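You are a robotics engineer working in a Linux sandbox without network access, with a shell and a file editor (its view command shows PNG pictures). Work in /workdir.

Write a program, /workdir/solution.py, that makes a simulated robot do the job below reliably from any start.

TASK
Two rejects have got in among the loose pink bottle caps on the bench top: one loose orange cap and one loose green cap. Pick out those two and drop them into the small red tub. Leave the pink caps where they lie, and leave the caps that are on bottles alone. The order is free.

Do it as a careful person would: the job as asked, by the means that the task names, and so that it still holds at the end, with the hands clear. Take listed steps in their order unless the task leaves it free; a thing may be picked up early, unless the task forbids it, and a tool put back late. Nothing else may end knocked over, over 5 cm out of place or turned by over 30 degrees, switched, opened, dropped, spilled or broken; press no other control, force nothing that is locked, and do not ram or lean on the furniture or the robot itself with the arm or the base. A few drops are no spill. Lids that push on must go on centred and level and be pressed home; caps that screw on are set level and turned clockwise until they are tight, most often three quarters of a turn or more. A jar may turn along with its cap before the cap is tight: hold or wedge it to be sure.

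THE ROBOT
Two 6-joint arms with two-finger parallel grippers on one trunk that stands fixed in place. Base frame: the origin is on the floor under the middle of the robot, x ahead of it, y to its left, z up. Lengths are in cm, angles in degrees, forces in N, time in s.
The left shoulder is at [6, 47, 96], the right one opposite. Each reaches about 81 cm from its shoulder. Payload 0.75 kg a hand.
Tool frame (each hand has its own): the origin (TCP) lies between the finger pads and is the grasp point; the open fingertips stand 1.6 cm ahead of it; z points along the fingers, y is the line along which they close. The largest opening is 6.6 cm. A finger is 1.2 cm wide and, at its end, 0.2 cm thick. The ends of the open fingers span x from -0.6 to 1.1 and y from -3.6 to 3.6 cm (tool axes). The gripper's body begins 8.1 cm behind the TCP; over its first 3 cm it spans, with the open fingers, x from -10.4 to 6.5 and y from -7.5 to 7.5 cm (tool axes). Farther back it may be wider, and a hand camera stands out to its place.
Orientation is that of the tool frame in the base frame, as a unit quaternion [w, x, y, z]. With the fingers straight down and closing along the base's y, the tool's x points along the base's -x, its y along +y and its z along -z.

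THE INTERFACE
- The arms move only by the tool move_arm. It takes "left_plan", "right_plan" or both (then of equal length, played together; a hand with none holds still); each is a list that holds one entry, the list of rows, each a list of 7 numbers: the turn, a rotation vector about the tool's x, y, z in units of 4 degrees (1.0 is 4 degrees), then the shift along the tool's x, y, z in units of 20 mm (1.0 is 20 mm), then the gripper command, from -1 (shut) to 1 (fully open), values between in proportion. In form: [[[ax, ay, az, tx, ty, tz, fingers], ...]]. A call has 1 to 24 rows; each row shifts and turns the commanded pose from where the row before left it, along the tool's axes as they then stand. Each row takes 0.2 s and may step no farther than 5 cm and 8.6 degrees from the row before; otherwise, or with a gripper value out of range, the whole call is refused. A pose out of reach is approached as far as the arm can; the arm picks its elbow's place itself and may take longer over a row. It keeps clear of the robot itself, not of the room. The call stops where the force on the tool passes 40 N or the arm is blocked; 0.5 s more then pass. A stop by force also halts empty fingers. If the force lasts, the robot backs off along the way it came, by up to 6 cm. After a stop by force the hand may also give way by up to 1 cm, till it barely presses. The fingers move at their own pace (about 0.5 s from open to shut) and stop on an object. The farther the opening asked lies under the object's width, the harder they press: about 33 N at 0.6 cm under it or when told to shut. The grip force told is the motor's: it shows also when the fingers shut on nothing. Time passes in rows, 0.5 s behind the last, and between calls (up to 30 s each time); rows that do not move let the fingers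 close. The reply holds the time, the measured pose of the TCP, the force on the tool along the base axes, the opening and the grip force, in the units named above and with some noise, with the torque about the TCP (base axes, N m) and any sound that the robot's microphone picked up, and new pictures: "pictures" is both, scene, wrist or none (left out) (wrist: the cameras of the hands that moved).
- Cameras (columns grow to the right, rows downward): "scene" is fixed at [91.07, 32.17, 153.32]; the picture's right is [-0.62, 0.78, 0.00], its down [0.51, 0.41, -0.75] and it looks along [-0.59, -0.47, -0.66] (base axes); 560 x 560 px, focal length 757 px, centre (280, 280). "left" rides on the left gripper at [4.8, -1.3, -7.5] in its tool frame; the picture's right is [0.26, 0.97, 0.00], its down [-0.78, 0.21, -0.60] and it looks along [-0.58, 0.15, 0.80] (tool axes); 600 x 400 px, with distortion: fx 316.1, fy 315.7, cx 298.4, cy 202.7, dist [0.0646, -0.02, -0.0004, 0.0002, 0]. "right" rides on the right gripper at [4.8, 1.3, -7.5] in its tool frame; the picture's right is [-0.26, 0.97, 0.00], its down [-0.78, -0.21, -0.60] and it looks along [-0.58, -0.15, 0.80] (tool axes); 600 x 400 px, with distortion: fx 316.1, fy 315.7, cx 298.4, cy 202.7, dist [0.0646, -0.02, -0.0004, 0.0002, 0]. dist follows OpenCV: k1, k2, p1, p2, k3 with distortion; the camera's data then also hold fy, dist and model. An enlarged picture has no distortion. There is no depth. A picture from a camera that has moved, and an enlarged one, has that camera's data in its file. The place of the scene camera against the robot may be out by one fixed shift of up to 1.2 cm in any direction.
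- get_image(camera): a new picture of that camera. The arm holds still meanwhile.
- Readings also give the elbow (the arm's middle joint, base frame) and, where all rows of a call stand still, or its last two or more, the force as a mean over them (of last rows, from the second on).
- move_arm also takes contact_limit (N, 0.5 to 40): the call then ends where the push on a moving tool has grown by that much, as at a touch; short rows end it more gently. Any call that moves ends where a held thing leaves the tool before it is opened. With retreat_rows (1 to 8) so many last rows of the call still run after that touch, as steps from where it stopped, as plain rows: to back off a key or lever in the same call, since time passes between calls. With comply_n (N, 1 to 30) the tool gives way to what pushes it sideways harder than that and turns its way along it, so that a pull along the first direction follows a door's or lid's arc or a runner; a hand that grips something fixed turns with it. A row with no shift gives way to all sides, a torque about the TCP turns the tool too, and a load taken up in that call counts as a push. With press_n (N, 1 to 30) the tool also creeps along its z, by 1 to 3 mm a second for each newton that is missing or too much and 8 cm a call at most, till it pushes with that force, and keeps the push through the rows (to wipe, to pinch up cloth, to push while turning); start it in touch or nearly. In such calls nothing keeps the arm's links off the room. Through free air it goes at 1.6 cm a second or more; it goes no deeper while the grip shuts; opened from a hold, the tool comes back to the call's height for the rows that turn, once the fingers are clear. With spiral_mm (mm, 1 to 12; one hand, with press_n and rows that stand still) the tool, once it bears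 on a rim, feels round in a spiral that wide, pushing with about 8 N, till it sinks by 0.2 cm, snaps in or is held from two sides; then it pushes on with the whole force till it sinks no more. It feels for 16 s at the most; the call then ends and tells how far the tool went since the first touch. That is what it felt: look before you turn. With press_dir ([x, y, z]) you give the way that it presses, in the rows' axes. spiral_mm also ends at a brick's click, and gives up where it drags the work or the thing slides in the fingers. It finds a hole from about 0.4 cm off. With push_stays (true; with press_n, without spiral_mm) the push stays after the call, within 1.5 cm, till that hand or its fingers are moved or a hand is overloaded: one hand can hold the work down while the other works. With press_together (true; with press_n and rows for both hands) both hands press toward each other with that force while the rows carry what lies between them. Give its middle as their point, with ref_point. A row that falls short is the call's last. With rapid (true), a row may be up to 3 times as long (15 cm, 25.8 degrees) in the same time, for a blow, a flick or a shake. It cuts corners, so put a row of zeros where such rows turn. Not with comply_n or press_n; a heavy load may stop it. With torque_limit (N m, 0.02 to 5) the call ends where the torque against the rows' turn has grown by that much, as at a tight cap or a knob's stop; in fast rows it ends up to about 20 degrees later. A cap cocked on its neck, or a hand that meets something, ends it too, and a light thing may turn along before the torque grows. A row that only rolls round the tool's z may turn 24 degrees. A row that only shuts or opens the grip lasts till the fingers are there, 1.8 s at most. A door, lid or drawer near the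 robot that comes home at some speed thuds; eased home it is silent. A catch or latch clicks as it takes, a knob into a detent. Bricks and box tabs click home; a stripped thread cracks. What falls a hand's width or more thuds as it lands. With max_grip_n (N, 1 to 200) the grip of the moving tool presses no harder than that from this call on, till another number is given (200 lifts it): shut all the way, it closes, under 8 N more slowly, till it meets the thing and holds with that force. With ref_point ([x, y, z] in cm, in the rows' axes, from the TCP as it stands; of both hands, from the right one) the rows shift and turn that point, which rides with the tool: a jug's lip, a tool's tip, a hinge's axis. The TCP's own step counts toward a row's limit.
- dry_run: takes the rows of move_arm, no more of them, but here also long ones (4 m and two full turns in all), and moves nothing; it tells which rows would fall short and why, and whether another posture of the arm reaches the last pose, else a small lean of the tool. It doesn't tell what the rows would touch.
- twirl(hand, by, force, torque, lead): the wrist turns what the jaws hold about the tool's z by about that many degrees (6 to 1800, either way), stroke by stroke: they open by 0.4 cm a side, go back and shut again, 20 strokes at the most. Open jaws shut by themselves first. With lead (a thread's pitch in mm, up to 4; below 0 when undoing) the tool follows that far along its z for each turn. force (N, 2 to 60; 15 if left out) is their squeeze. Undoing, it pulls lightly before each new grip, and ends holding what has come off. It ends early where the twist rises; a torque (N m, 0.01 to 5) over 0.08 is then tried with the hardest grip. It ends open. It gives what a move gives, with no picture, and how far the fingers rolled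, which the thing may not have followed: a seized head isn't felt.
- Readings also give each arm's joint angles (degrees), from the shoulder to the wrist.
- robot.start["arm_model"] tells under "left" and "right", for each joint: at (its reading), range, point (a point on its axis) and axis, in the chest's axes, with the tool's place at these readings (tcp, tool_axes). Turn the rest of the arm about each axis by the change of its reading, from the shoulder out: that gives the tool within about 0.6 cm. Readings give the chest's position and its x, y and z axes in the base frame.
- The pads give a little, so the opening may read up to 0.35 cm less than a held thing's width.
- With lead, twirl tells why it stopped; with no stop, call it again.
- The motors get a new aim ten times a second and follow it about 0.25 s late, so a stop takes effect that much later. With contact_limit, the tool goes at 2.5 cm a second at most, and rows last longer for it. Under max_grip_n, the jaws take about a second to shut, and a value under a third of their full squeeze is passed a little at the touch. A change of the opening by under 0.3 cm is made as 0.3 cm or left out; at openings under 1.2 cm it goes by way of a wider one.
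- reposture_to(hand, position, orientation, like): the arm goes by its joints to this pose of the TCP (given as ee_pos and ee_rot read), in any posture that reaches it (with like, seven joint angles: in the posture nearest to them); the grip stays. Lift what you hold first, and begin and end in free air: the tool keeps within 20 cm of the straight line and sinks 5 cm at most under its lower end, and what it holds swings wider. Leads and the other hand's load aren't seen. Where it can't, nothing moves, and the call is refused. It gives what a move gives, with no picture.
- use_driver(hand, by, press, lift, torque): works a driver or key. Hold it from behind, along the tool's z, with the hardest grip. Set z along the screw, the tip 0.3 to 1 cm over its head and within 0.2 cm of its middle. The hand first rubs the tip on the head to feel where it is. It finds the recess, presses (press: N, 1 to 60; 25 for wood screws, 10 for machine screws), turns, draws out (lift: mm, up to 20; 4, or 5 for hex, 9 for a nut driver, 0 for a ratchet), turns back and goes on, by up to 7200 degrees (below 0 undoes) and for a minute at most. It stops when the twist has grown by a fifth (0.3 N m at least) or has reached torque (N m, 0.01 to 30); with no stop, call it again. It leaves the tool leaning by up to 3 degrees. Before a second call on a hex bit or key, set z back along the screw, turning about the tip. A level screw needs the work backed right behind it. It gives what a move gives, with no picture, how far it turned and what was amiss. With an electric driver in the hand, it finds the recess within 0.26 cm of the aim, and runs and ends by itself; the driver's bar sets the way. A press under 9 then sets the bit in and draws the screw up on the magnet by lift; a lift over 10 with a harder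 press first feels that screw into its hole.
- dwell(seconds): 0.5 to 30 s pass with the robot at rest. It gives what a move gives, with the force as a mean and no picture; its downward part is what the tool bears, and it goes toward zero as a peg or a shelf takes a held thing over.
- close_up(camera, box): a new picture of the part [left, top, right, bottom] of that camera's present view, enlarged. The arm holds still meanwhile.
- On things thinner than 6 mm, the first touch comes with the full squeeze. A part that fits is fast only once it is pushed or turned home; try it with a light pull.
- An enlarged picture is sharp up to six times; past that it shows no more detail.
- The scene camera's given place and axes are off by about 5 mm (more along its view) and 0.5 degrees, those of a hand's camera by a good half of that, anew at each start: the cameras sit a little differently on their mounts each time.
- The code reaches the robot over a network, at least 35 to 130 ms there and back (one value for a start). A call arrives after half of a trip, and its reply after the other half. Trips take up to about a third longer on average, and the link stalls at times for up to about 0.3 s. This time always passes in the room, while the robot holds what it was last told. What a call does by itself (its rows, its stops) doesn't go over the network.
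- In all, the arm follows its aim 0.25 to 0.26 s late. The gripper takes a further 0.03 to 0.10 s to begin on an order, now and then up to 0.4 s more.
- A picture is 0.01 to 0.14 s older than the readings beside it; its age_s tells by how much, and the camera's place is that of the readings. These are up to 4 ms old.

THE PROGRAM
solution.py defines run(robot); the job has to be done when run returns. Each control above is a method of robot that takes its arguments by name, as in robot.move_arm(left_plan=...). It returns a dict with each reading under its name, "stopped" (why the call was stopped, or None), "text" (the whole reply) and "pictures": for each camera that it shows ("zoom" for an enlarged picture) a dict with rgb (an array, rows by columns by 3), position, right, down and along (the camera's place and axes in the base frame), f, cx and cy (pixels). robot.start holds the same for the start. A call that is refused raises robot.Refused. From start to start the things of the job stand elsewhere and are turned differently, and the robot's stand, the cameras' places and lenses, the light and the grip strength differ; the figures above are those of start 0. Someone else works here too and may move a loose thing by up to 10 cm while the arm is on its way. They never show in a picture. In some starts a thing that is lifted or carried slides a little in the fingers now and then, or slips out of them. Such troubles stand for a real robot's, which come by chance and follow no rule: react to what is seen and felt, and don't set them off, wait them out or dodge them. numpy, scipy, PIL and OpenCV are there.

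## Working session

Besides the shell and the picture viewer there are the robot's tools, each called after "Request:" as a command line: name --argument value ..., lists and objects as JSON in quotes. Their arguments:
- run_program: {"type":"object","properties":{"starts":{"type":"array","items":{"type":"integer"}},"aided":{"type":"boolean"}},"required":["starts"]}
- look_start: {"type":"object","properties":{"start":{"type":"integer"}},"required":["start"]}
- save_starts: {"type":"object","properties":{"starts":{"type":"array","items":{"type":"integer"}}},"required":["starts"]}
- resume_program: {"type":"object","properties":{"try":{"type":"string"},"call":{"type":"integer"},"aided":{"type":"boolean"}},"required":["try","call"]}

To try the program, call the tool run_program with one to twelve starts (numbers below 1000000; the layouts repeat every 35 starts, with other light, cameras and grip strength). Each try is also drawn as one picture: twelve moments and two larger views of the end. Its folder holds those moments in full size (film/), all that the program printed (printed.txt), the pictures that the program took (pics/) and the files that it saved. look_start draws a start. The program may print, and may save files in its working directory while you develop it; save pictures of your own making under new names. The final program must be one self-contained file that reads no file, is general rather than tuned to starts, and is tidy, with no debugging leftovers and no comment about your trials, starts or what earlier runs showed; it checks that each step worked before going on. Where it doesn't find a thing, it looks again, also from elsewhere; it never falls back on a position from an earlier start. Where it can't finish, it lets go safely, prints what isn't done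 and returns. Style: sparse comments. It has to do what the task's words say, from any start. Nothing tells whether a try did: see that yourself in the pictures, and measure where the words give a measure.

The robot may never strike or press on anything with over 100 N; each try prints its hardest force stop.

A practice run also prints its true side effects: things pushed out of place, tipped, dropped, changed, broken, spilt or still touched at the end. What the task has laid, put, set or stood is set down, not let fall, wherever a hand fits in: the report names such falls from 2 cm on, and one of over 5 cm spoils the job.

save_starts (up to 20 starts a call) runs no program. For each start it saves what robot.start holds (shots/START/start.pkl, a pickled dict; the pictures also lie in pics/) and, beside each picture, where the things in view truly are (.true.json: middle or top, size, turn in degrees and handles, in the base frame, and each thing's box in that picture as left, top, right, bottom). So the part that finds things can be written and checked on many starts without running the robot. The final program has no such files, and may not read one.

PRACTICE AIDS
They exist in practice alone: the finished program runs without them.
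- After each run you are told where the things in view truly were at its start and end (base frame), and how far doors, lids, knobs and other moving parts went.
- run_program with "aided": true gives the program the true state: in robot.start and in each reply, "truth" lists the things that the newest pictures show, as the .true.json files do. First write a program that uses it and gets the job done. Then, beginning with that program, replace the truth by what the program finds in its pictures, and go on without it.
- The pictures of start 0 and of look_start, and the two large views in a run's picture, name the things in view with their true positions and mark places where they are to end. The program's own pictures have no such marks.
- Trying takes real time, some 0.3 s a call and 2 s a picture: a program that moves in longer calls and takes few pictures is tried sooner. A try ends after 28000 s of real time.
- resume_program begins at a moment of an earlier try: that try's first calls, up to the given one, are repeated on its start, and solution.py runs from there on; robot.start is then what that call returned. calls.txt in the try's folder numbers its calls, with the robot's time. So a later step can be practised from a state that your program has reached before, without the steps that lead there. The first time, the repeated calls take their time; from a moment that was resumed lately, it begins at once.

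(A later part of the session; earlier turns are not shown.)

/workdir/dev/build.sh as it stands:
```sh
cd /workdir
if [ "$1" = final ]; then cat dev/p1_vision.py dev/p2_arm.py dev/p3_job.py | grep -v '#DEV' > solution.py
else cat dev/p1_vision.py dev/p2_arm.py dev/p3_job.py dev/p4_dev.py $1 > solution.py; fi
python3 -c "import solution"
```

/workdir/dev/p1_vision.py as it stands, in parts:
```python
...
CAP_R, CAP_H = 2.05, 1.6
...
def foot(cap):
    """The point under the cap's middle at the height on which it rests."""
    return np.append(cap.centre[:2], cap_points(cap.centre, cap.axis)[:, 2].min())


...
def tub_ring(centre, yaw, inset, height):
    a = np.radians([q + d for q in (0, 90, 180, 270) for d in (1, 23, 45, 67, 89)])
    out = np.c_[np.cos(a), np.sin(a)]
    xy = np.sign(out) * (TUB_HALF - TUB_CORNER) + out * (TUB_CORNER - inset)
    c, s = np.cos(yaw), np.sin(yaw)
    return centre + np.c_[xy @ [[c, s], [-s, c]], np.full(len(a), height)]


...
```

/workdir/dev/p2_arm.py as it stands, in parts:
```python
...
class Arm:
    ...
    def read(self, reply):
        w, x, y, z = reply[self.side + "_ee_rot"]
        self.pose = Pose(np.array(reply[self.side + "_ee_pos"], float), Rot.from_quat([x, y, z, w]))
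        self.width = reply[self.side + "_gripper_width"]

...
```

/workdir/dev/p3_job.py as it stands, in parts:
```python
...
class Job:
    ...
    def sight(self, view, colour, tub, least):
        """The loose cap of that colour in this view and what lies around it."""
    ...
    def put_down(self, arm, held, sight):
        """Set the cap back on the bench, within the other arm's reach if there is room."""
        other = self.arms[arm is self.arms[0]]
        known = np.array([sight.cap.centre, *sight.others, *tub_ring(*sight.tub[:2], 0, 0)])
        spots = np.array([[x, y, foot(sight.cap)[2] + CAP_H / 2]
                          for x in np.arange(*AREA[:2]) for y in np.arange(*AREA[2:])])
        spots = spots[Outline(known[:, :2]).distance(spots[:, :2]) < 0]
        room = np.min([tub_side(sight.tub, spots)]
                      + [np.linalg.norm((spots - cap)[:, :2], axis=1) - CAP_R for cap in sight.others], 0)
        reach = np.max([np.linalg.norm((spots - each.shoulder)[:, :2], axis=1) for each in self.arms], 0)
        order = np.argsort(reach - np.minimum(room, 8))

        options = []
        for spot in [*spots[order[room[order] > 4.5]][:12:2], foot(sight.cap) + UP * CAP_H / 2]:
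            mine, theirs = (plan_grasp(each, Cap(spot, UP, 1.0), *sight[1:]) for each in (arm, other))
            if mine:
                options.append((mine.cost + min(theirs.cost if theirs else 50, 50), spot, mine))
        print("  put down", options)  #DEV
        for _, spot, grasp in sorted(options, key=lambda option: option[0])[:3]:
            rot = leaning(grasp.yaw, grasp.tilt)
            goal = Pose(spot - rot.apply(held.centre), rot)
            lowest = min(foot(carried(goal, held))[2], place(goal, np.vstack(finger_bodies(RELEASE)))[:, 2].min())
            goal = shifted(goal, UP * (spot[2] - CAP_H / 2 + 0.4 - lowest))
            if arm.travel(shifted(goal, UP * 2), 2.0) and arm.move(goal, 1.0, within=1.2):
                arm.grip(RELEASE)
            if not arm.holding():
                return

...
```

View /workdir/dev/a.png

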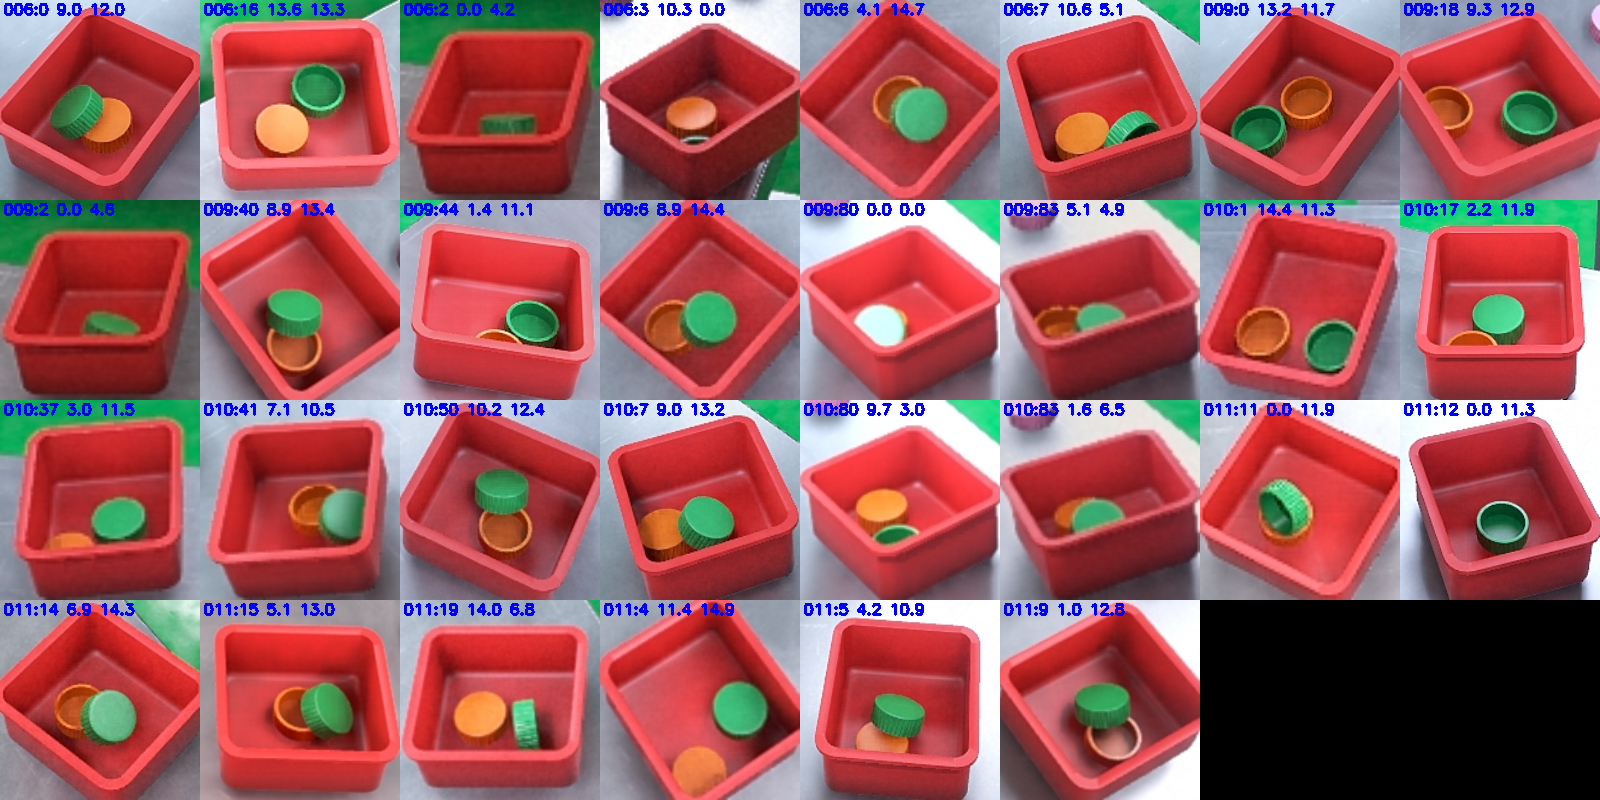

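```bash
cd /workdir && cat > dev/x_relay.py <<'E'
_plan_release = plan_release
def plan_release(arm, tub, held):
    return None if arm.side == "left" else _plan_release(arm, tub, held)
E
sh dev/build.sh dev/x_relay.py
```

```text
(no output)
```

Request:
run_program --starts '[72,76,71,48,79]' --aided true

```text
start 72: the program ran to its end; ended at 130 s after 89 calls; force stops 0; side effects: none; picture: runs/012_start72/film.png
truly, at the start (base frame, cm): spare cap middle [64.1, 12.5, 88.8], turned 40.0 degrees; cup middle [60.1, -10.0, 91.0], turned 12.0 degrees; spare cap middle [68.5, -22.9, 88.8], turned 97.0 degrees; spare cap middle [61.0, -23.0, 88.8], turned -90.0 degrees
truly, at the end (base frame, cm): spare cap middle [62.4, -9.2, 89.2], turned 16.0 degrees; cup middle [60.1, -10.0, 91.0], turned 12.0 degrees; spare cap middle [57.1, -11.3, 89.2], turned 132.0 degrees; spare cap middle [61.0, -23.0, 88.8], turned -90.0 degrees; spare cap middle [61.0, 23.0, 88.8], turned -90.0 degrees
grasps 3 looks 3 Fmax 32 [] []

start 76: the program ran to its end; ended at 91 s after 61 calls; force stops 0; side effects: none; picture: runs/012_start76/film.png
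truly, at the start (base frame, cm): spare cap middle [54.1, 1.9, 88.8], turned 16.0 degrees; cup middle [58.0, -11.3, 91.0], turned 51.0 degrees; spare cap middle [44.8, -22.2, 88.8], turned -95.0 degrees; spare cap middle [51.0, 13.0, 88.8], turned -90.0 degrees; spare cap middle [51.0, -33.0, 88.8], turned -90.0 degrees; spare cap middle [61.0, 4.0, 88.8], turned -90.0 degrees; spare cap middle [61.0, 15.0, 88.8], turned -90.0 degrees; spare cap middle [62.0, -27.0, 88.8], turned -90.0 degrees
truly, at the end (base frame, cm): spare cap middle [58.2, -11.2, 89.2], turned 9.0 degrees; cup middle [58.0, -11.3, 91.0], turned 51.0 degrees; spare cap middle [58.9, -13.6, 90.2], turned -90.0 degrees; spare cap middle [51.0, -33.0, 88.8], turned -90.0 degrees; spare cap middle [51.0, 13.0, 88.8], turned -90.0 degrees; spare cap middle [62.0, -27.0, 88.8], turned -90.0 degrees; spare cap middle [61.0, 15.0, 88.8], turned -90.0 degrees
grasps 2 looks 3 Fmax 31 [] []

start 71: the program ran to its end; ended at 439 s after 277 calls; force stops 0; side effects: none; picture: runs/012_start71/film.png
truly, at the start (base frame, cm): spare cap middle [57.1, 10.0, 88.8], turned -103.0 degrees; cup middle [58.3, -6.3, 91.0], turned -12.0 degrees; spare cap middle [51.6, -20.4, 88.8], turned -147.0 degrees; spare cap middle [56.0, -28.0, 88.8], turned -90.0 degrees; spare cap middle [56.0, 18.0, 88.8], turned -90.0 degrees; spare cap middle [67.0, -22.0, 88.8], turned -90.0 degrees; spare cap middle [66.0, 9.0, 88.8], turned -90.0 degrees
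truly, at the end (base frame, cm): spare cap middle [58.7, -5.9, 90.1], turned -44.0 degrees; cup middle [58.3, -6.3, 91.0], turned -12.0 degrees; spare cap middle [60.7, -3.6, 89.2], turned -130.0 degrees; spare cap middle [56.0, -28.0, 88.8], turned -90.0 degrees; spare cap middle [56.0, 18.0, 88.8], turned -90.0 degrees
grasps 11 looks 12 Fmax 32 [] []

start 48: the program ran to its end; ended at 83 s after 60 calls; force stops 0; side effects: none; picture: runs/012_start48/film.png
truly, at the start (base frame, cm): spare cap middle [53.2, 3.5, 88.8], turned 46.0 degrees; cup middle [55.3, -12.0, 91.0], turned -10.0 degrees; spare cap middle [46.3, -24.7, 88.8], turned 116.0 degrees; spare cap middle [51.0, -33.0, 88.8], turned -90.0 degrees; pill bottle middle [75.0, 46.0, 92.9], turned -40.0 degrees; spare cap middle [62.0, -27.0, 88.8], turned -90.0 degrees; bottle cap middle [75.0, 64.0, 97.3], turned 155.0 degrees; spare cap middle [51.0, 13.0, 88.8], turned -90.0 degrees; pill bottle middle [75.0, 64.0, 92.9], turned 155.0 degrees; spare cap middle [61.0, 15.0, 88.8], turned -90.0 degrees; syrup jug middle [76.0, 28.0, 93.5], turned 90.0 degrees
truly, at the end (base frame, cm): spare cap middle [56.7, -12.6, 89.2], turned 113.0 degrees; cup middle [55.3, -12.0, 91.0], turned -10.0 degrees; spare cap middle [56.1, -10.6, 90.3], turned 138.0 degrees; spare cap middle [51.0, -33.0, 88.8], turned -90.0 degrees; spare cap middle [51.0, 13.0, 88.8], turned -90.0 degrees; spare cap middle [62.0, -27.0, 88.8], turned -90.0 degrees; spare cap middle [61.0, 15.0, 88.8], turned -90.0 degrees
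grasps 2 looks 2 Fmax 27 [] []

start 79: the program ran to its end; ended at 117 s after 82 calls; force stops 0; side effects: none; picture: runs/012_start79/film.png
truly, at the start (base frame, cm): spare cap middle [49.2, 20.5, 88.8], turned -39.0 degrees; cup middle [60.3, -1.6, 91.0], turned 35.0 degrees; spare cap middle [49.9, -16.3, 88.8], turned -162.0 degrees; spare cap middle [56.0, -23.0, 88.8], turned -90.0 degrees; spare cap middle [56.0, 23.0, 88.8], turned -90.0 degrees
truly, at the end (base frame, cm): spare cap middle [59.6, -2.8, 89.2], turned -10.0 degrees; cup middle [60.3, -1.6, 91.0], turned 35.0 degrees; spare cap middle [59.4, -2.1, 90.8], turned -158.0 degrees; spare cap middle [56.0, -23.0, 88.8], turned -90.0 degrees; spare cap middle [56.0, 23.0, 88.8], turned -90.0 degrees; spare cap middle [66.0, 25.0, 88.8], turned -90.0 degrees
grasps 3 looks 3 Fmax 27 [] []
```

```bash
cd /workdir && dev/lg 012_start71 600 | grep -E "ATT|put down|option|caps|grasp" | sed -E 's/Grasp\([^)]*\)\)/)/g' | head -40; dev/lg 012_start72 600 | grep -E "put down|option|caps|grasp"| sed -E 's/Grasp\([^)]*\)\)/)/g' | head -16
```

```text
ATTEMPT orange
 caps [(([58.04, 10.57, 88.89]), 1.0)]
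 option left Grasp(cost=0.13, yaw=-45.00, tilt=30, clearance=1.97) None
 option right None 4.54
 caps [(([57.47, 10.69, 88.84]), 1.0)]
 option left Grasp(cost=0.08, yaw=-45.21, tilt=30, clearance=1.76) None
 option right None 4.46
 grasp Grasp(cost=0.08, yaw=-45.21, tilt=30, clearance=1.76) turn -10.0
 put down [(50.04, ([54. , 8. , 88.48]), ), (50.15, ([55. , 9. , 88.48]), ), (50.06, ([55. , 7. , 88.48]), ), (50.11, ([56. , 8. , 88.48]), ), (50.29, ([55. , 10. , 88.48]), ), (50.16, ([56. , 10. , 88.48]), ), (50.12, ([56.79, 9.45, 88.48]), Grasp(cost=0.12, yaw=-46.49, tilt=30, c
ATTEMPT orange
 caps [(([55.25, 9.18, 88.85]), 1.0)]
 option left Grasp(cost=0.04, yaw=-37.53, tilt=30, clearance=1.83) None
 option right None 4.54
 caps [(([54.8 , 9.23, 88.84]), 1.0)]
 option left Grasp(cost=0.04, yaw=-37.75, tilt=30, clearance=1.86) None
 option right None 4.50
 grasp Grasp(cost=0.04, yaw=-37.75, tilt=30, clearance=1.86) turn 0.0
 put down [(50.06, ([54. , 8. , 88.53]), ), (50.04, ([54. , 6. , 88.53]), ), (50.07, ([55. , 7. , 88.53]), ), (50.11, ([56. , 8. , 88.53]), ), (50.26, ([56. , 9. , 88.53]), ), (50.23, ([57. , 9. , 88.53]), ), (50.06, ([53.95, 7.99, 88.53]), Grasp(cost=0.06, yaw=-39.14, tilt=30, cle
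ATTEMPT orange
 caps [(([55.2 , 7.14, 88.86]), 1.0)]
 option left Grasp(cost=0.06, yaw=-39.03, tilt=30, clearance=2.85) None
 option right Grasp(cost=68.13, yaw=27.74, tilt=50, clearance=-1.33) 4.53
 caps [(([54.78, 7.21, 88.85]), 1.0)]
 option left Grasp(cost=1.44, yaw=-69.21, tilt=35, clearance=1.39) None
 option right Grasp(cost=70.21, yaw=28.02, tilt=50, clearance=-1.40) 4.51
 grasp Grasp(cost=2.19, yaw=-69.21, tilt=35, clearance=1.39) turn -30.0
 put down [(50.15, ([54. , 9. , 88.28]), ), (50.15, ([55. , 9. , 88.28]), ), (50.07, ([56. , 9. , 88.28]), ), (50.18, ([57. , 9. , 88.28]), ), (50.29, ([55. , 10. , 88.28]), ), (50.22, ([58. , 8. , 88.28]), ), (51.04, ([53.83, 6.17, 88.28]), Grasp(cost=1.04, yaw=-70.49, tilt=35, cl
ATTEMPT orange
 caps [(([57.21, 9.9 , 88.87]), 1.0)]
 option left Grasp(cost=0.06, yaw=-45.93, tilt=30, clearance=1.89) None
 option right None 4.54
 caps [(([56.65, 9.98, 88.85]), 1.0)]
 option left Grasp(cost=0.06, yaw=-46.17, tilt=30, clearance=1.84) None
 option right None 4.47
 grasp Grasp(cost=0.15, yaw=-46.17, tilt=30, clearance=1.84) turn -10.0
 put down [(50.04, ([54. , 8. , 88.49]), ), (50.04, ([55. , 8. , 88.49]), ), (50.06, ([55. , 7. , 88.49]), ), (50.11, ([56. , 8. , 88.49]), ), (50.19, ([57. , 9. , 88.49]), ), (50.29, ([55. , 10. , 88.49]), ), (50.07, ([56. , 8.84, 88.49]), Grasp(cost=0.07, yaw=-47.37, tilt=30, cle
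ATTEMPT orange
 caps [(([55.18, 9.02, 88.86]), 1.0)]
 option left Grasp(cost=0.04, yaw=-37.69, tilt=30, clearance=2.04) None
 option right None 4.54
 caps [(([63.44, 12.53, 88.93]), 1.0)]
 option left Grasp(cost=0.74, yaw=-10.97, tilt=40, clearance=1.65) None
 option right None 4.54
 caps [(([63.33, 11.43, 88.83]), 1.0)]
 option left Grasp(cost=1.19, yaw=-11.81, tilt=45, clearance=1.61) None
 option right None 4.33
 grasp Grasp(cost=1.19, yaw=-11.81, tilt=45, clearance=1.61) turn 20.0
 put down [(47.85, ([55. , 0. , 88.23]), ), (29.59, ([56. , 4. , 88.23]), ), (50.43, ([56. , 1. , 88.23]), ), (45.71, ([57. , 3. , 88.23]), ), (50.36, ([57. , 5. , 88.23]), ), (50.67, ([58. , 4. , 88.23]), ), (50.90, ([64.32, 13.05, 88.23]), Grasp(cost=0.90, yaw=-10.20, tilt=45, cl
 caps [(([55.2 , 3.44, 89.05]), 0.79)]
 option left Grasp(cost=0.10, yaw=-41.52, tilt=30, clearance=3.22) None
 option right Grasp(cost=18.60, yaw=25.71, tilt=50, clearance=0.17) 4.54
 caps [(([55.44, 2.77, 88.85]), 1.0), (([44.34, 2.2 , 88.88]), 0.64)]
 option left Grasp(cost=1.21, yaw=-41.81, tilt=35, clearance=1.70) None
 option right Grasp(cost=12.05, yaw=15.18, tilt=50, clearance=0.88) 4.52
 grasp Grasp(cost=12.05, yaw=15.18, tilt=50, clearance=0.88) turn -30.0
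 caps []
```

```bash
cd /workdir && python3 - <<'E'
p='dev/p3_job.py'; s=open(p).read()
a=s.index("        known = np.array("); b=s.index("        room = np.min([tub_side")
s=s[:a]+'''        front = min(sight.cap.centre[0] + 0.5, tub_ring(*sight.tub[:2], 0, 0)[:, 0].min() + 3)
        spots = np.array([[front + x, y, foot(sight.cap)[2] + CAP_H / 2]
                          for x in range(8) for y in range(-15, 16)])
'''+s[b:]
open(p,'w').write(s)
E
sh dev/build.sh dev/x_relay.py
```

```text
(no output)
```

Request:
run_program --starts '[71,86,75]' --aided true

```text
start 71: the program ran to its end; ended at 145 s after 93 calls; force stops 0; side effects: none; picture: runs/013_start71/film.png
truly, at the start (base frame, cm): spare cap middle [57.1, 10.0, 88.8], turned -103.0 degrees; cup middle [58.3, -6.3, 91.0], turned -12.0 degrees; spare cap middle [51.6, -20.4, 88.8], turned -147.0 degrees; spare cap middle [56.0, -28.0, 88.8], turned -90.0 degrees; spare cap middle [56.0, 18.0, 88.8], turned -90.0 degrees; spare cap middle [67.0, -22.0, 88.8], turned -90.0 degrees; spare cap middle [66.0, 9.0, 88.8], turned -90.0 degrees
truly, at the end (base frame, cm): spare cap middle [57.5, -6.6, 89.2], turned -118.0 degrees; cup middle [58.3, -6.3, 91.0], turned -12.0 degrees; spare cap middle [62.3, -4.7, 89.2], turned -16.0 degrees; spare cap middle [56.0, -28.0, 88.8], turned -90.0 degrees; spare cap middle [56.0, 18.0, 88.8], turned -90.0 degrees
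grasps 4 looks 4 Fmax 30 [] []

start 86: the program ran to its end; ended at 410 s after 265 calls; force stops 0; side effects: none; picture: runs/013_start86/film.png
truly, at the start (base frame, cm): spare cap middle [57.0, 13.9, 88.8], turned -49.0 degrees; cup middle [57.5, 1.3, 91.0], turned 62.0 degrees; spare cap middle [55.6, -23.1, 88.8], turned -89.0 degrees; spare cap middle [61.0, -23.0, 88.8], turned -90.0 degrees; spare cap middle [61.0, 23.0, 88.8], turned -90.0 degrees
truly, at the end (base frame, cm): spare cap middle [64.2, 13.4, 88.8], turned 16.0 degrees; cup middle [57.5, 1.3, 91.0], turned 62.0 degrees; spare cap middle [60.6, 2.0, 89.2], turned 86.0 degrees; spare cap middle [61.0, -23.0, 88.8], turned -90.0 degrees; spare cap middle [61.0, 23.0, 88.8], turned -90.0 degrees
grasps 11 looks 13 Fmax 35 [] ['Not done: the orange cap was not seen in the red tub.']

start 75: the program ran to its end; ended at 387 s after 267 calls; force stops 0; side effects: none; picture: runs/013_start75/film.png
truly, at the start (base frame, cm): spare cap middle [53.5, 15.2, 88.8], turned -93.0 degrees; cup middle [58.4, 2.2, 91.0], turned -6.0 degrees; spare cap middle [47.3, -13.1, 88.8], turned 20.0 degrees; spare cap middle [51.0, 23.0, 88.8], turned -90.0 degrees; spare cap middle [51.0, -23.0, 88.8], turned -90.0 degrees; spare cap middle [61.0, 14.0, 88.8], turned -90.0 degrees; spare cap middle [61.0, 25.0, 88.8], turned -90.0 degrees; spare cap middle [62.0, -17.0, 88.8], turned -90.0 degrees
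truly, at the end (base frame, cm): 
grasps 11 looks 13 Fmax 30 [] ['Not done: the orange cap was not seen in the red tub.']
```

```bash
cd /workdir && sh dev/build.sh
```

```text
(no output)
```

Request:
run_program --starts '[105,106,107,108,109,110,111,112,113,114,115,116]'

```text
start 105: the program ran to its end; ended at 88 s after 60 calls; force stops 0; side effects: none; picture: runs/014_start105/film.png
truly, at the start (base frame, cm): spare cap middle [49.2, 7.4, 88.8], turned 94.0 degrees; cup middle [65.1, -3.6, 91.0], turned -170.0 degrees; spare cap middle [50.4, -8.9, 88.8], turned -137.0 degrees; spare cap middle [56.0, 18.0, 88.8], turned -90.0 degrees; spare cap middle [56.0, -28.0, 88.8], turned -90.0 degrees
truly, at the end (base frame, cm): spare cap middle [68.1, -0.6, 89.2], turned 107.0 degrees; cup middle [65.1, -3.6, 91.0], turned -170.0 degrees; spare cap middle [68.1, -1.0, 90.8], turned 42.0 degrees; spare cap middle [56.0, -28.0, 88.8], turned -90.0 degrees; spare cap middle [56.0, 18.0, 88.8], turned -90.0 degrees
grasps 2 looks 2 Fmax 34 [] []

start 106: the program ran to its end; ended at 82 s after 58 calls; force stops 0; side effects: none; picture: runs/014_start106/film.png
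truly, at the start (base frame, cm): spare cap middle [57.1, 10.0, 88.8], turned -103.0 degrees; cup middle [58.3, -6.3, 91.0], turned -12.0 degrees; spare cap middle [51.6, -20.4, 88.8], turned -147.0 degrees; spare cap middle [56.0, 18.0, 88.8], turned -90.0 degrees; spare cap middle [56.0, -28.0, 88.8], turned -90.0 degrees
truly, at the end (base frame, cm): spare cap middle [61.2, -7.4, 89.2], turned -158.0 degrees; cup middle [58.3, -6.3, 91.0], turned -12.0 degrees; spare cap middle [59.4, -5.8, 90.2], turned -134.0 degrees; spare cap middle [56.0, -28.0, 88.8], turned -90.0 degrees; spare cap middle [56.0, 18.0, 88.8], turned -90.0 degrees
grasps 2 looks 2 Fmax 28 [] []

start 107: the program ran to its end; ended at 104 s after 71 calls; force stops 0; side effects: none; picture: runs/014_start107/film.png
truly, at the start (base frame, cm): spare cap middle [64.1, 12.5, 88.8], turned 40.0 degrees; cup middle [60.1, -10.0, 91.0], turned 12.0 degrees; spare cap middle [68.5, -22.9, 88.8], turned 97.0 degrees; spare cap middle [61.0, -23.0, 88.8], turned -90.0 degrees
truly, at the end (base frame, cm): spare cap middle [63.6, -10.4, 89.2], turned -61.0 degrees; cup middle [60.1, -10.0, 91.0], turned 12.0 degrees; spare cap middle [56.8, -9.7, 89.2], turned 5.0 degrees; spare cap middle [61.0, -23.0, 88.8], turned -90.0 degrees; spare cap middle [61.0, 23.0, 88.8], turned -90.0 degrees
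grasps 3 looks 3 Fmax 30 [] []

start 108: the program ran to its end; ended at 88 s after 59 calls; force stops 0; side effects: none; picture: runs/014_start108/film.png
truly, at the start (base frame, cm): spare cap middle [53.4, 12.8, 88.8], turned -86.0 degrees; cup middle [47.8, 0.0, 91.0], turned -120.0 degrees; spare cap middle [47.7, -14.0, 88.8], turned 45.0 degrees; spare cap middle [51.0, 23.0, 88.8], turned -90.0 degrees; spare cap middle [51.0, -23.0, 88.8], turned -90.0 degrees; spare cap middle [61.0, 14.0, 88.8], turned -90.0 degrees; spare cap middle [62.0, -17.0, 88.8], turned -90.0 degrees; spare cap middle [61.0, 25.0, 88.8], turned -90.0 degrees
truly, at the end (base frame, cm): spare cap middle [46.7, -0.3, 89.2], turned -71.0 degrees; cup middle [47.8, 0.0, 91.0], turned -120.0 degrees; spare cap middle [50.9, 1.7, 89.2], turned -152.0 degrees; spare cap middle [51.0, -23.0, 88.8], turned -90.0 degrees; spare cap middle [51.0, 23.0, 88.8], turned -90.0 degrees; spare cap middle [61.0, 25.0, 88.8], turned -90.0 degrees; spare cap middle [62.0, -17.0, 88.8], turned -90.0 degrees
grasps 2 looks 2 Fmax 31 [] []

start 109: the program ran to its end; ended at 83 s after 60 calls; force stops 0; side effects: none; picture: runs/014_start109/film.png
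truly, at the start (base frame, cm): spare cap middle [46.9, 14.1, 88.8], turned -119.0 degrees; cup middle [58.1, -3.4, 91.0], turned -10.0 degrees; spare cap middle [55.2, -14.5, 88.8], turned -67.0 degrees; spare cap middle [51.0, -23.0, 88.8], turned -90.0 degrees; spare cap middle [51.0, 23.0, 88.8], turned -90.0 degrees; spare cap middle [61.0, 14.0, 88.8], turned -90.0 degrees; spare cap middle [62.0, -17.0, 88.8], turned -90.0 degrees; spare cap middle [61.0, 25.0, 88.8], turned -90.0 degrees
truly, at the end (base frame, cm): spare cap middle [60.8, -5.7, 89.2], turned -169.0 degrees; cup middle [58.1, -3.4, 91.0], turned -10.0 degrees; spare cap middle [58.7, -3.6, 90.1], turned -61.0 degrees; spare cap middle [51.0, 23.0, 88.8], turned -90.0 degrees; spare cap middle [51.0, -23.0, 88.8], turned -90.0 degrees; spare cap middle [61.0, 25.0, 88.8], turned -90.0 degrees; spare cap middle [62.0, -17.0, 88.8], turned -90.0 degrees
grasps 2 looks 2 Fmax 27 [] []

start 110: the program ran to its end; ended at 105 s after 69 calls; force stops 0; side effects: none; picture: runs/014_start110/film.png
truly, at the start (base frame, cm): spare cap middle [53.5, 15.2, 88.8], turned -93.0 degrees; cup middle [58.4, 2.2, 91.0], turned -6.0 degrees; spare cap middle [47.3, -13.1, 88.8], turned 20.0 degrees; spare cap middle [51.0, -23.0, 88.8], turned -90.0 degrees; spare cap middle [62.0, -17.0, 88.8], turned -90.0 degrees
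truly, at the end (base frame, cm): spare cap middle [60.3, 0.0, 89.2], turned -99.0 degrees; cup middle [58.4, 2.2, 91.0], turned -6.0 degrees; spare cap middle [55.9, 4.9, 89.2], turned 151.0 degrees; spare cap middle [51.0, 23.0, 88.8], turned -90.0 degrees; spare cap middle [51.0, -23.0, 88.8], turned -90.0 degrees; spare cap middle [61.0, 25.0, 88.8], turned -90.0 degrees; spare cap middle [62.0, -17.0, 88.8], turned -90.0 degrees
grasps 3 looks 3 Fmax 26 [] []

start 111: the program ran to its end; ended at 89 s after 61 calls; force stops 0; side effects: none; picture: runs/014_start111/film.png
truly, at the start (base frame, cm): spare cap middle [54.1, 1.9, 88.8], turned 16.0 degrees; cup middle [58.0, -11.3, 91.0], turned 51.0 degrees; spare cap middle [44.8, -22.2, 88.8], turned -95.0 degrees; spare cap middle [51.0, -33.0, 88.8], turned -90.0 degrees; spare cap middle [62.0, -27.0, 88.8], turned -90.0 degrees; bottle cap middle [75.0, 64.0, 97.3], turned 155.0 degrees; pill bottle middle [75.0, 64.0, 92.9], turned 155.0 degrees
truly, at the end (base frame, cm): spare cap middle [58.9, -13.5, 89.2], turned 33.0 degrees; cup middle [58.0, -11.3, 91.0], turned 51.0 degrees; spare cap middle [61.8, -11.1, 90.0], turned -15.0 degrees; spare cap middle [51.0, -33.0, 88.8], turned -90.0 degrees; spare cap middle [51.0, 13.0, 88.8], turned -90.0 degrees; spare cap middle [62.0, -27.0, 88.8], turned -90.0 degrees; spare cap middle [61.0, 15.0, 88.8], turned -90.0 degrees
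grasps 2 looks 3 Fmax 30 [] []

start 112: the program ran to its end; ended at 82 s after 58 calls; force stops 0; side effects: none; picture: runs/014_start112/film.png
truly, at the start (base frame, cm): spare cap middle [44.3, 15.9, 88.8], turned 170.0 degrees; cup middle [54.8, 1.5, 91.0], turned 67.0 degrees; spare cap middle [45.7, -11.1, 88.8], turned -26.0 degrees; spare cap middle [51.0, 23.0, 88.8], turned -90.0 degrees; spare cap middle [51.0, -23.0, 88.8], turned -90.0 degrees; spare cap middle [61.0, 14.0, 88.8], turned -90.0 degrees; spare cap middle [62.0, -17.0, 88.8], turned -90.0 degrees; spare cap middle [61.0, 25.0, 88.8], turned -90.0 degrees
truly, at the end (base frame, cm): spare cap middle [57.4, -0.5, 89.2], turned 177.0 degrees; cup middle [54.8, 1.5, 91.0], turned 67.0 degrees; spare cap middle [58.2, 4.1, 90.5], turned 126.0 degrees; spare cap middle [51.0, 23.0, 88.8], turned -90.0 degrees; spare cap middle [51.0, -23.0, 88.8], turned -90.0 degrees; spare cap middle [61.0, 25.0, 88.8], turned -90.0 degrees; spare cap middle [62.0, -17.0, 88.8], turned -90.0 degrees
grasps 2 looks 2 Fmax 23 [] []

start 113: the program ran to its end; ended at 88 s after 58 calls; force stops 0; side effects: none; picture: runs/014_start113/film.png
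truly, at the start (base frame, cm): spare cap middle [49.1, 11.7, 88.8], turned -65.0 degrees; cup middle [50.6, -0.1, 91.0], turned 0.0 degrees; spare cap middle [45.5, -18.7, 88.8], turned 70.0 degrees; spare cap middle [51.0, 18.0, 88.8], turned -90.0 degrees; spare cap middle [51.0, -28.0, 88.8], turned -90.0 degrees; spare cap middle [61.0, 9.0, 88.8], turned -90.0 degrees; spare cap middle [61.0, 20.0, 88.8], turned -90.0 degrees
truly, at the end (base frame, cm): spare cap middle [52.8, -2.3, 89.2], turned -35.0 degrees; cup middle [50.6, -0.1, 91.0], turned 0.0 degrees; spare cap middle [50.0, 2.0, 90.4], turned -52.0 degrees; spare cap middle [51.0, -28.0, 88.8], turned -90.0 degrees; spare cap middle [51.0, 18.0, 88.8], turned -90.0 degrees; spare cap middle [62.0, -22.0, 88.8], turned -90.0 degrees
grasps 2 looks 2 Fmax 26 [] []

start 114: the program ran to its end; ended at 84 s after 58 calls; force stops 0; side effects: none; picture: runs/014_start114/film.png
truly, at the start (base frame, cm): spare cap middle [49.2, 20.5, 88.8], turned -39.0 degrees; cup middle [60.3, -1.6, 91.0], turned 35.0 degrees; spare cap middle [49.9, -16.3, 88.8], turned -162.0 degrees; spare cap middle [56.0, -23.0, 88.8], turned -90.0 degrees
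truly, at the end (base frame, cm): spare cap middle [61.5, -2.8, 89.2], turned 133.0 degrees; cup middle [60.3, -1.6, 91.0], turned 35.0 degrees; spare cap middle [59.5, -0.1, 90.0], turned -172.0 degrees; spare cap middle [56.0, -23.0, 88.8], turned -90.0 degrees; spare cap middle [56.0, 23.0, 88.8], turned -90.0 degrees; spare cap middle [66.0, 25.0, 88.8], turned -90.0 degrees
grasps 2 looks 2 Fmax 25 [] []

start 115: the program ran to its end; ended at 99 s after 69 calls; force stops 0; side effects: none; picture: runs/014_start115/film.png
truly, at the start (base frame, cm): spare cap middle [52.6, 16.5, 88.8], turned -107.0 degrees; cup middle [56.0, -0.9, 91.0], turned -88.0 degrees; spare cap middle [44.6, -4.9, 88.8], turned -104.0 degrees; spare cap middle [51.0, 23.0, 88.8], turned -90.0 degrees; spare cap middle [51.0, -23.0, 88.8], turned -90.0 degrees; spare cap middle [61.0, 14.0, 88.8], turned -90.0 degrees; spare cap middle [62.0, -17.0, 88.8], turned -90.0 degrees; spare cap middle [61.0, 25.0, 88.8], turned -90.0 degrees
truly, at the end (base frame, cm): spare cap middle [57.4, -2.0, 89.2], turned -96.0 degrees; cup middle [56.0, -0.9, 91.0], turned -88.0 degrees; spare cap middle [56.0, 2.0, 90.5], turned -96.0 degrees; spare cap middle [51.0, -23.0, 88.8], turned -90.0 degrees; spare cap middle [51.0, 23.0, 88.8], turned -90.0 degrees; spare cap middle [61.0, 25.0, 88.8], turned -90.0 degrees; spare cap middle [62.0, -17.0, 88.8], turned -90.0 degrees
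grasps 3 looks 3 Fmax 24 [] []

start 116: the program ran to its end; ended at 99 s after 69 calls; force stops 0; side effects: none; picture: runs/014_start116/film.png
truly, at the start (base frame, cm): spare cap middle [58.1, 14.4, 88.8], turned 179.0 degrees; cup middle [61.3, 1.4, 91.0], turned 56.0 degrees; spare cap middle [50.1, -22.5, 88.8], turned 104.0 degrees; spare cap middle [56.0, -23.0, 88.8], turned -90.0 degrees; spare cap middle [67.0, -17.0, 88.8], turned -90.0 degrees
truly, at the end (base frame, cm): spare cap middle [63.3, 0.0, 89.2], turned -173.0 degrees; cup middle [61.3, 1.4, 91.0], turned 55.0 degrees; spare cap middle [61.2, 1.6, 90.2], turned 57.0 degrees; spare cap middle [56.0, -23.0, 88.8], turned -90.0 degrees; spare cap middle [56.0, 23.0, 88.8], turned -90.0 degrees; spare cap middle [66.0, 25.0, 88.8], turned -90.0 degrees
grasps 3 looks 3 Fmax 23 [] []
```

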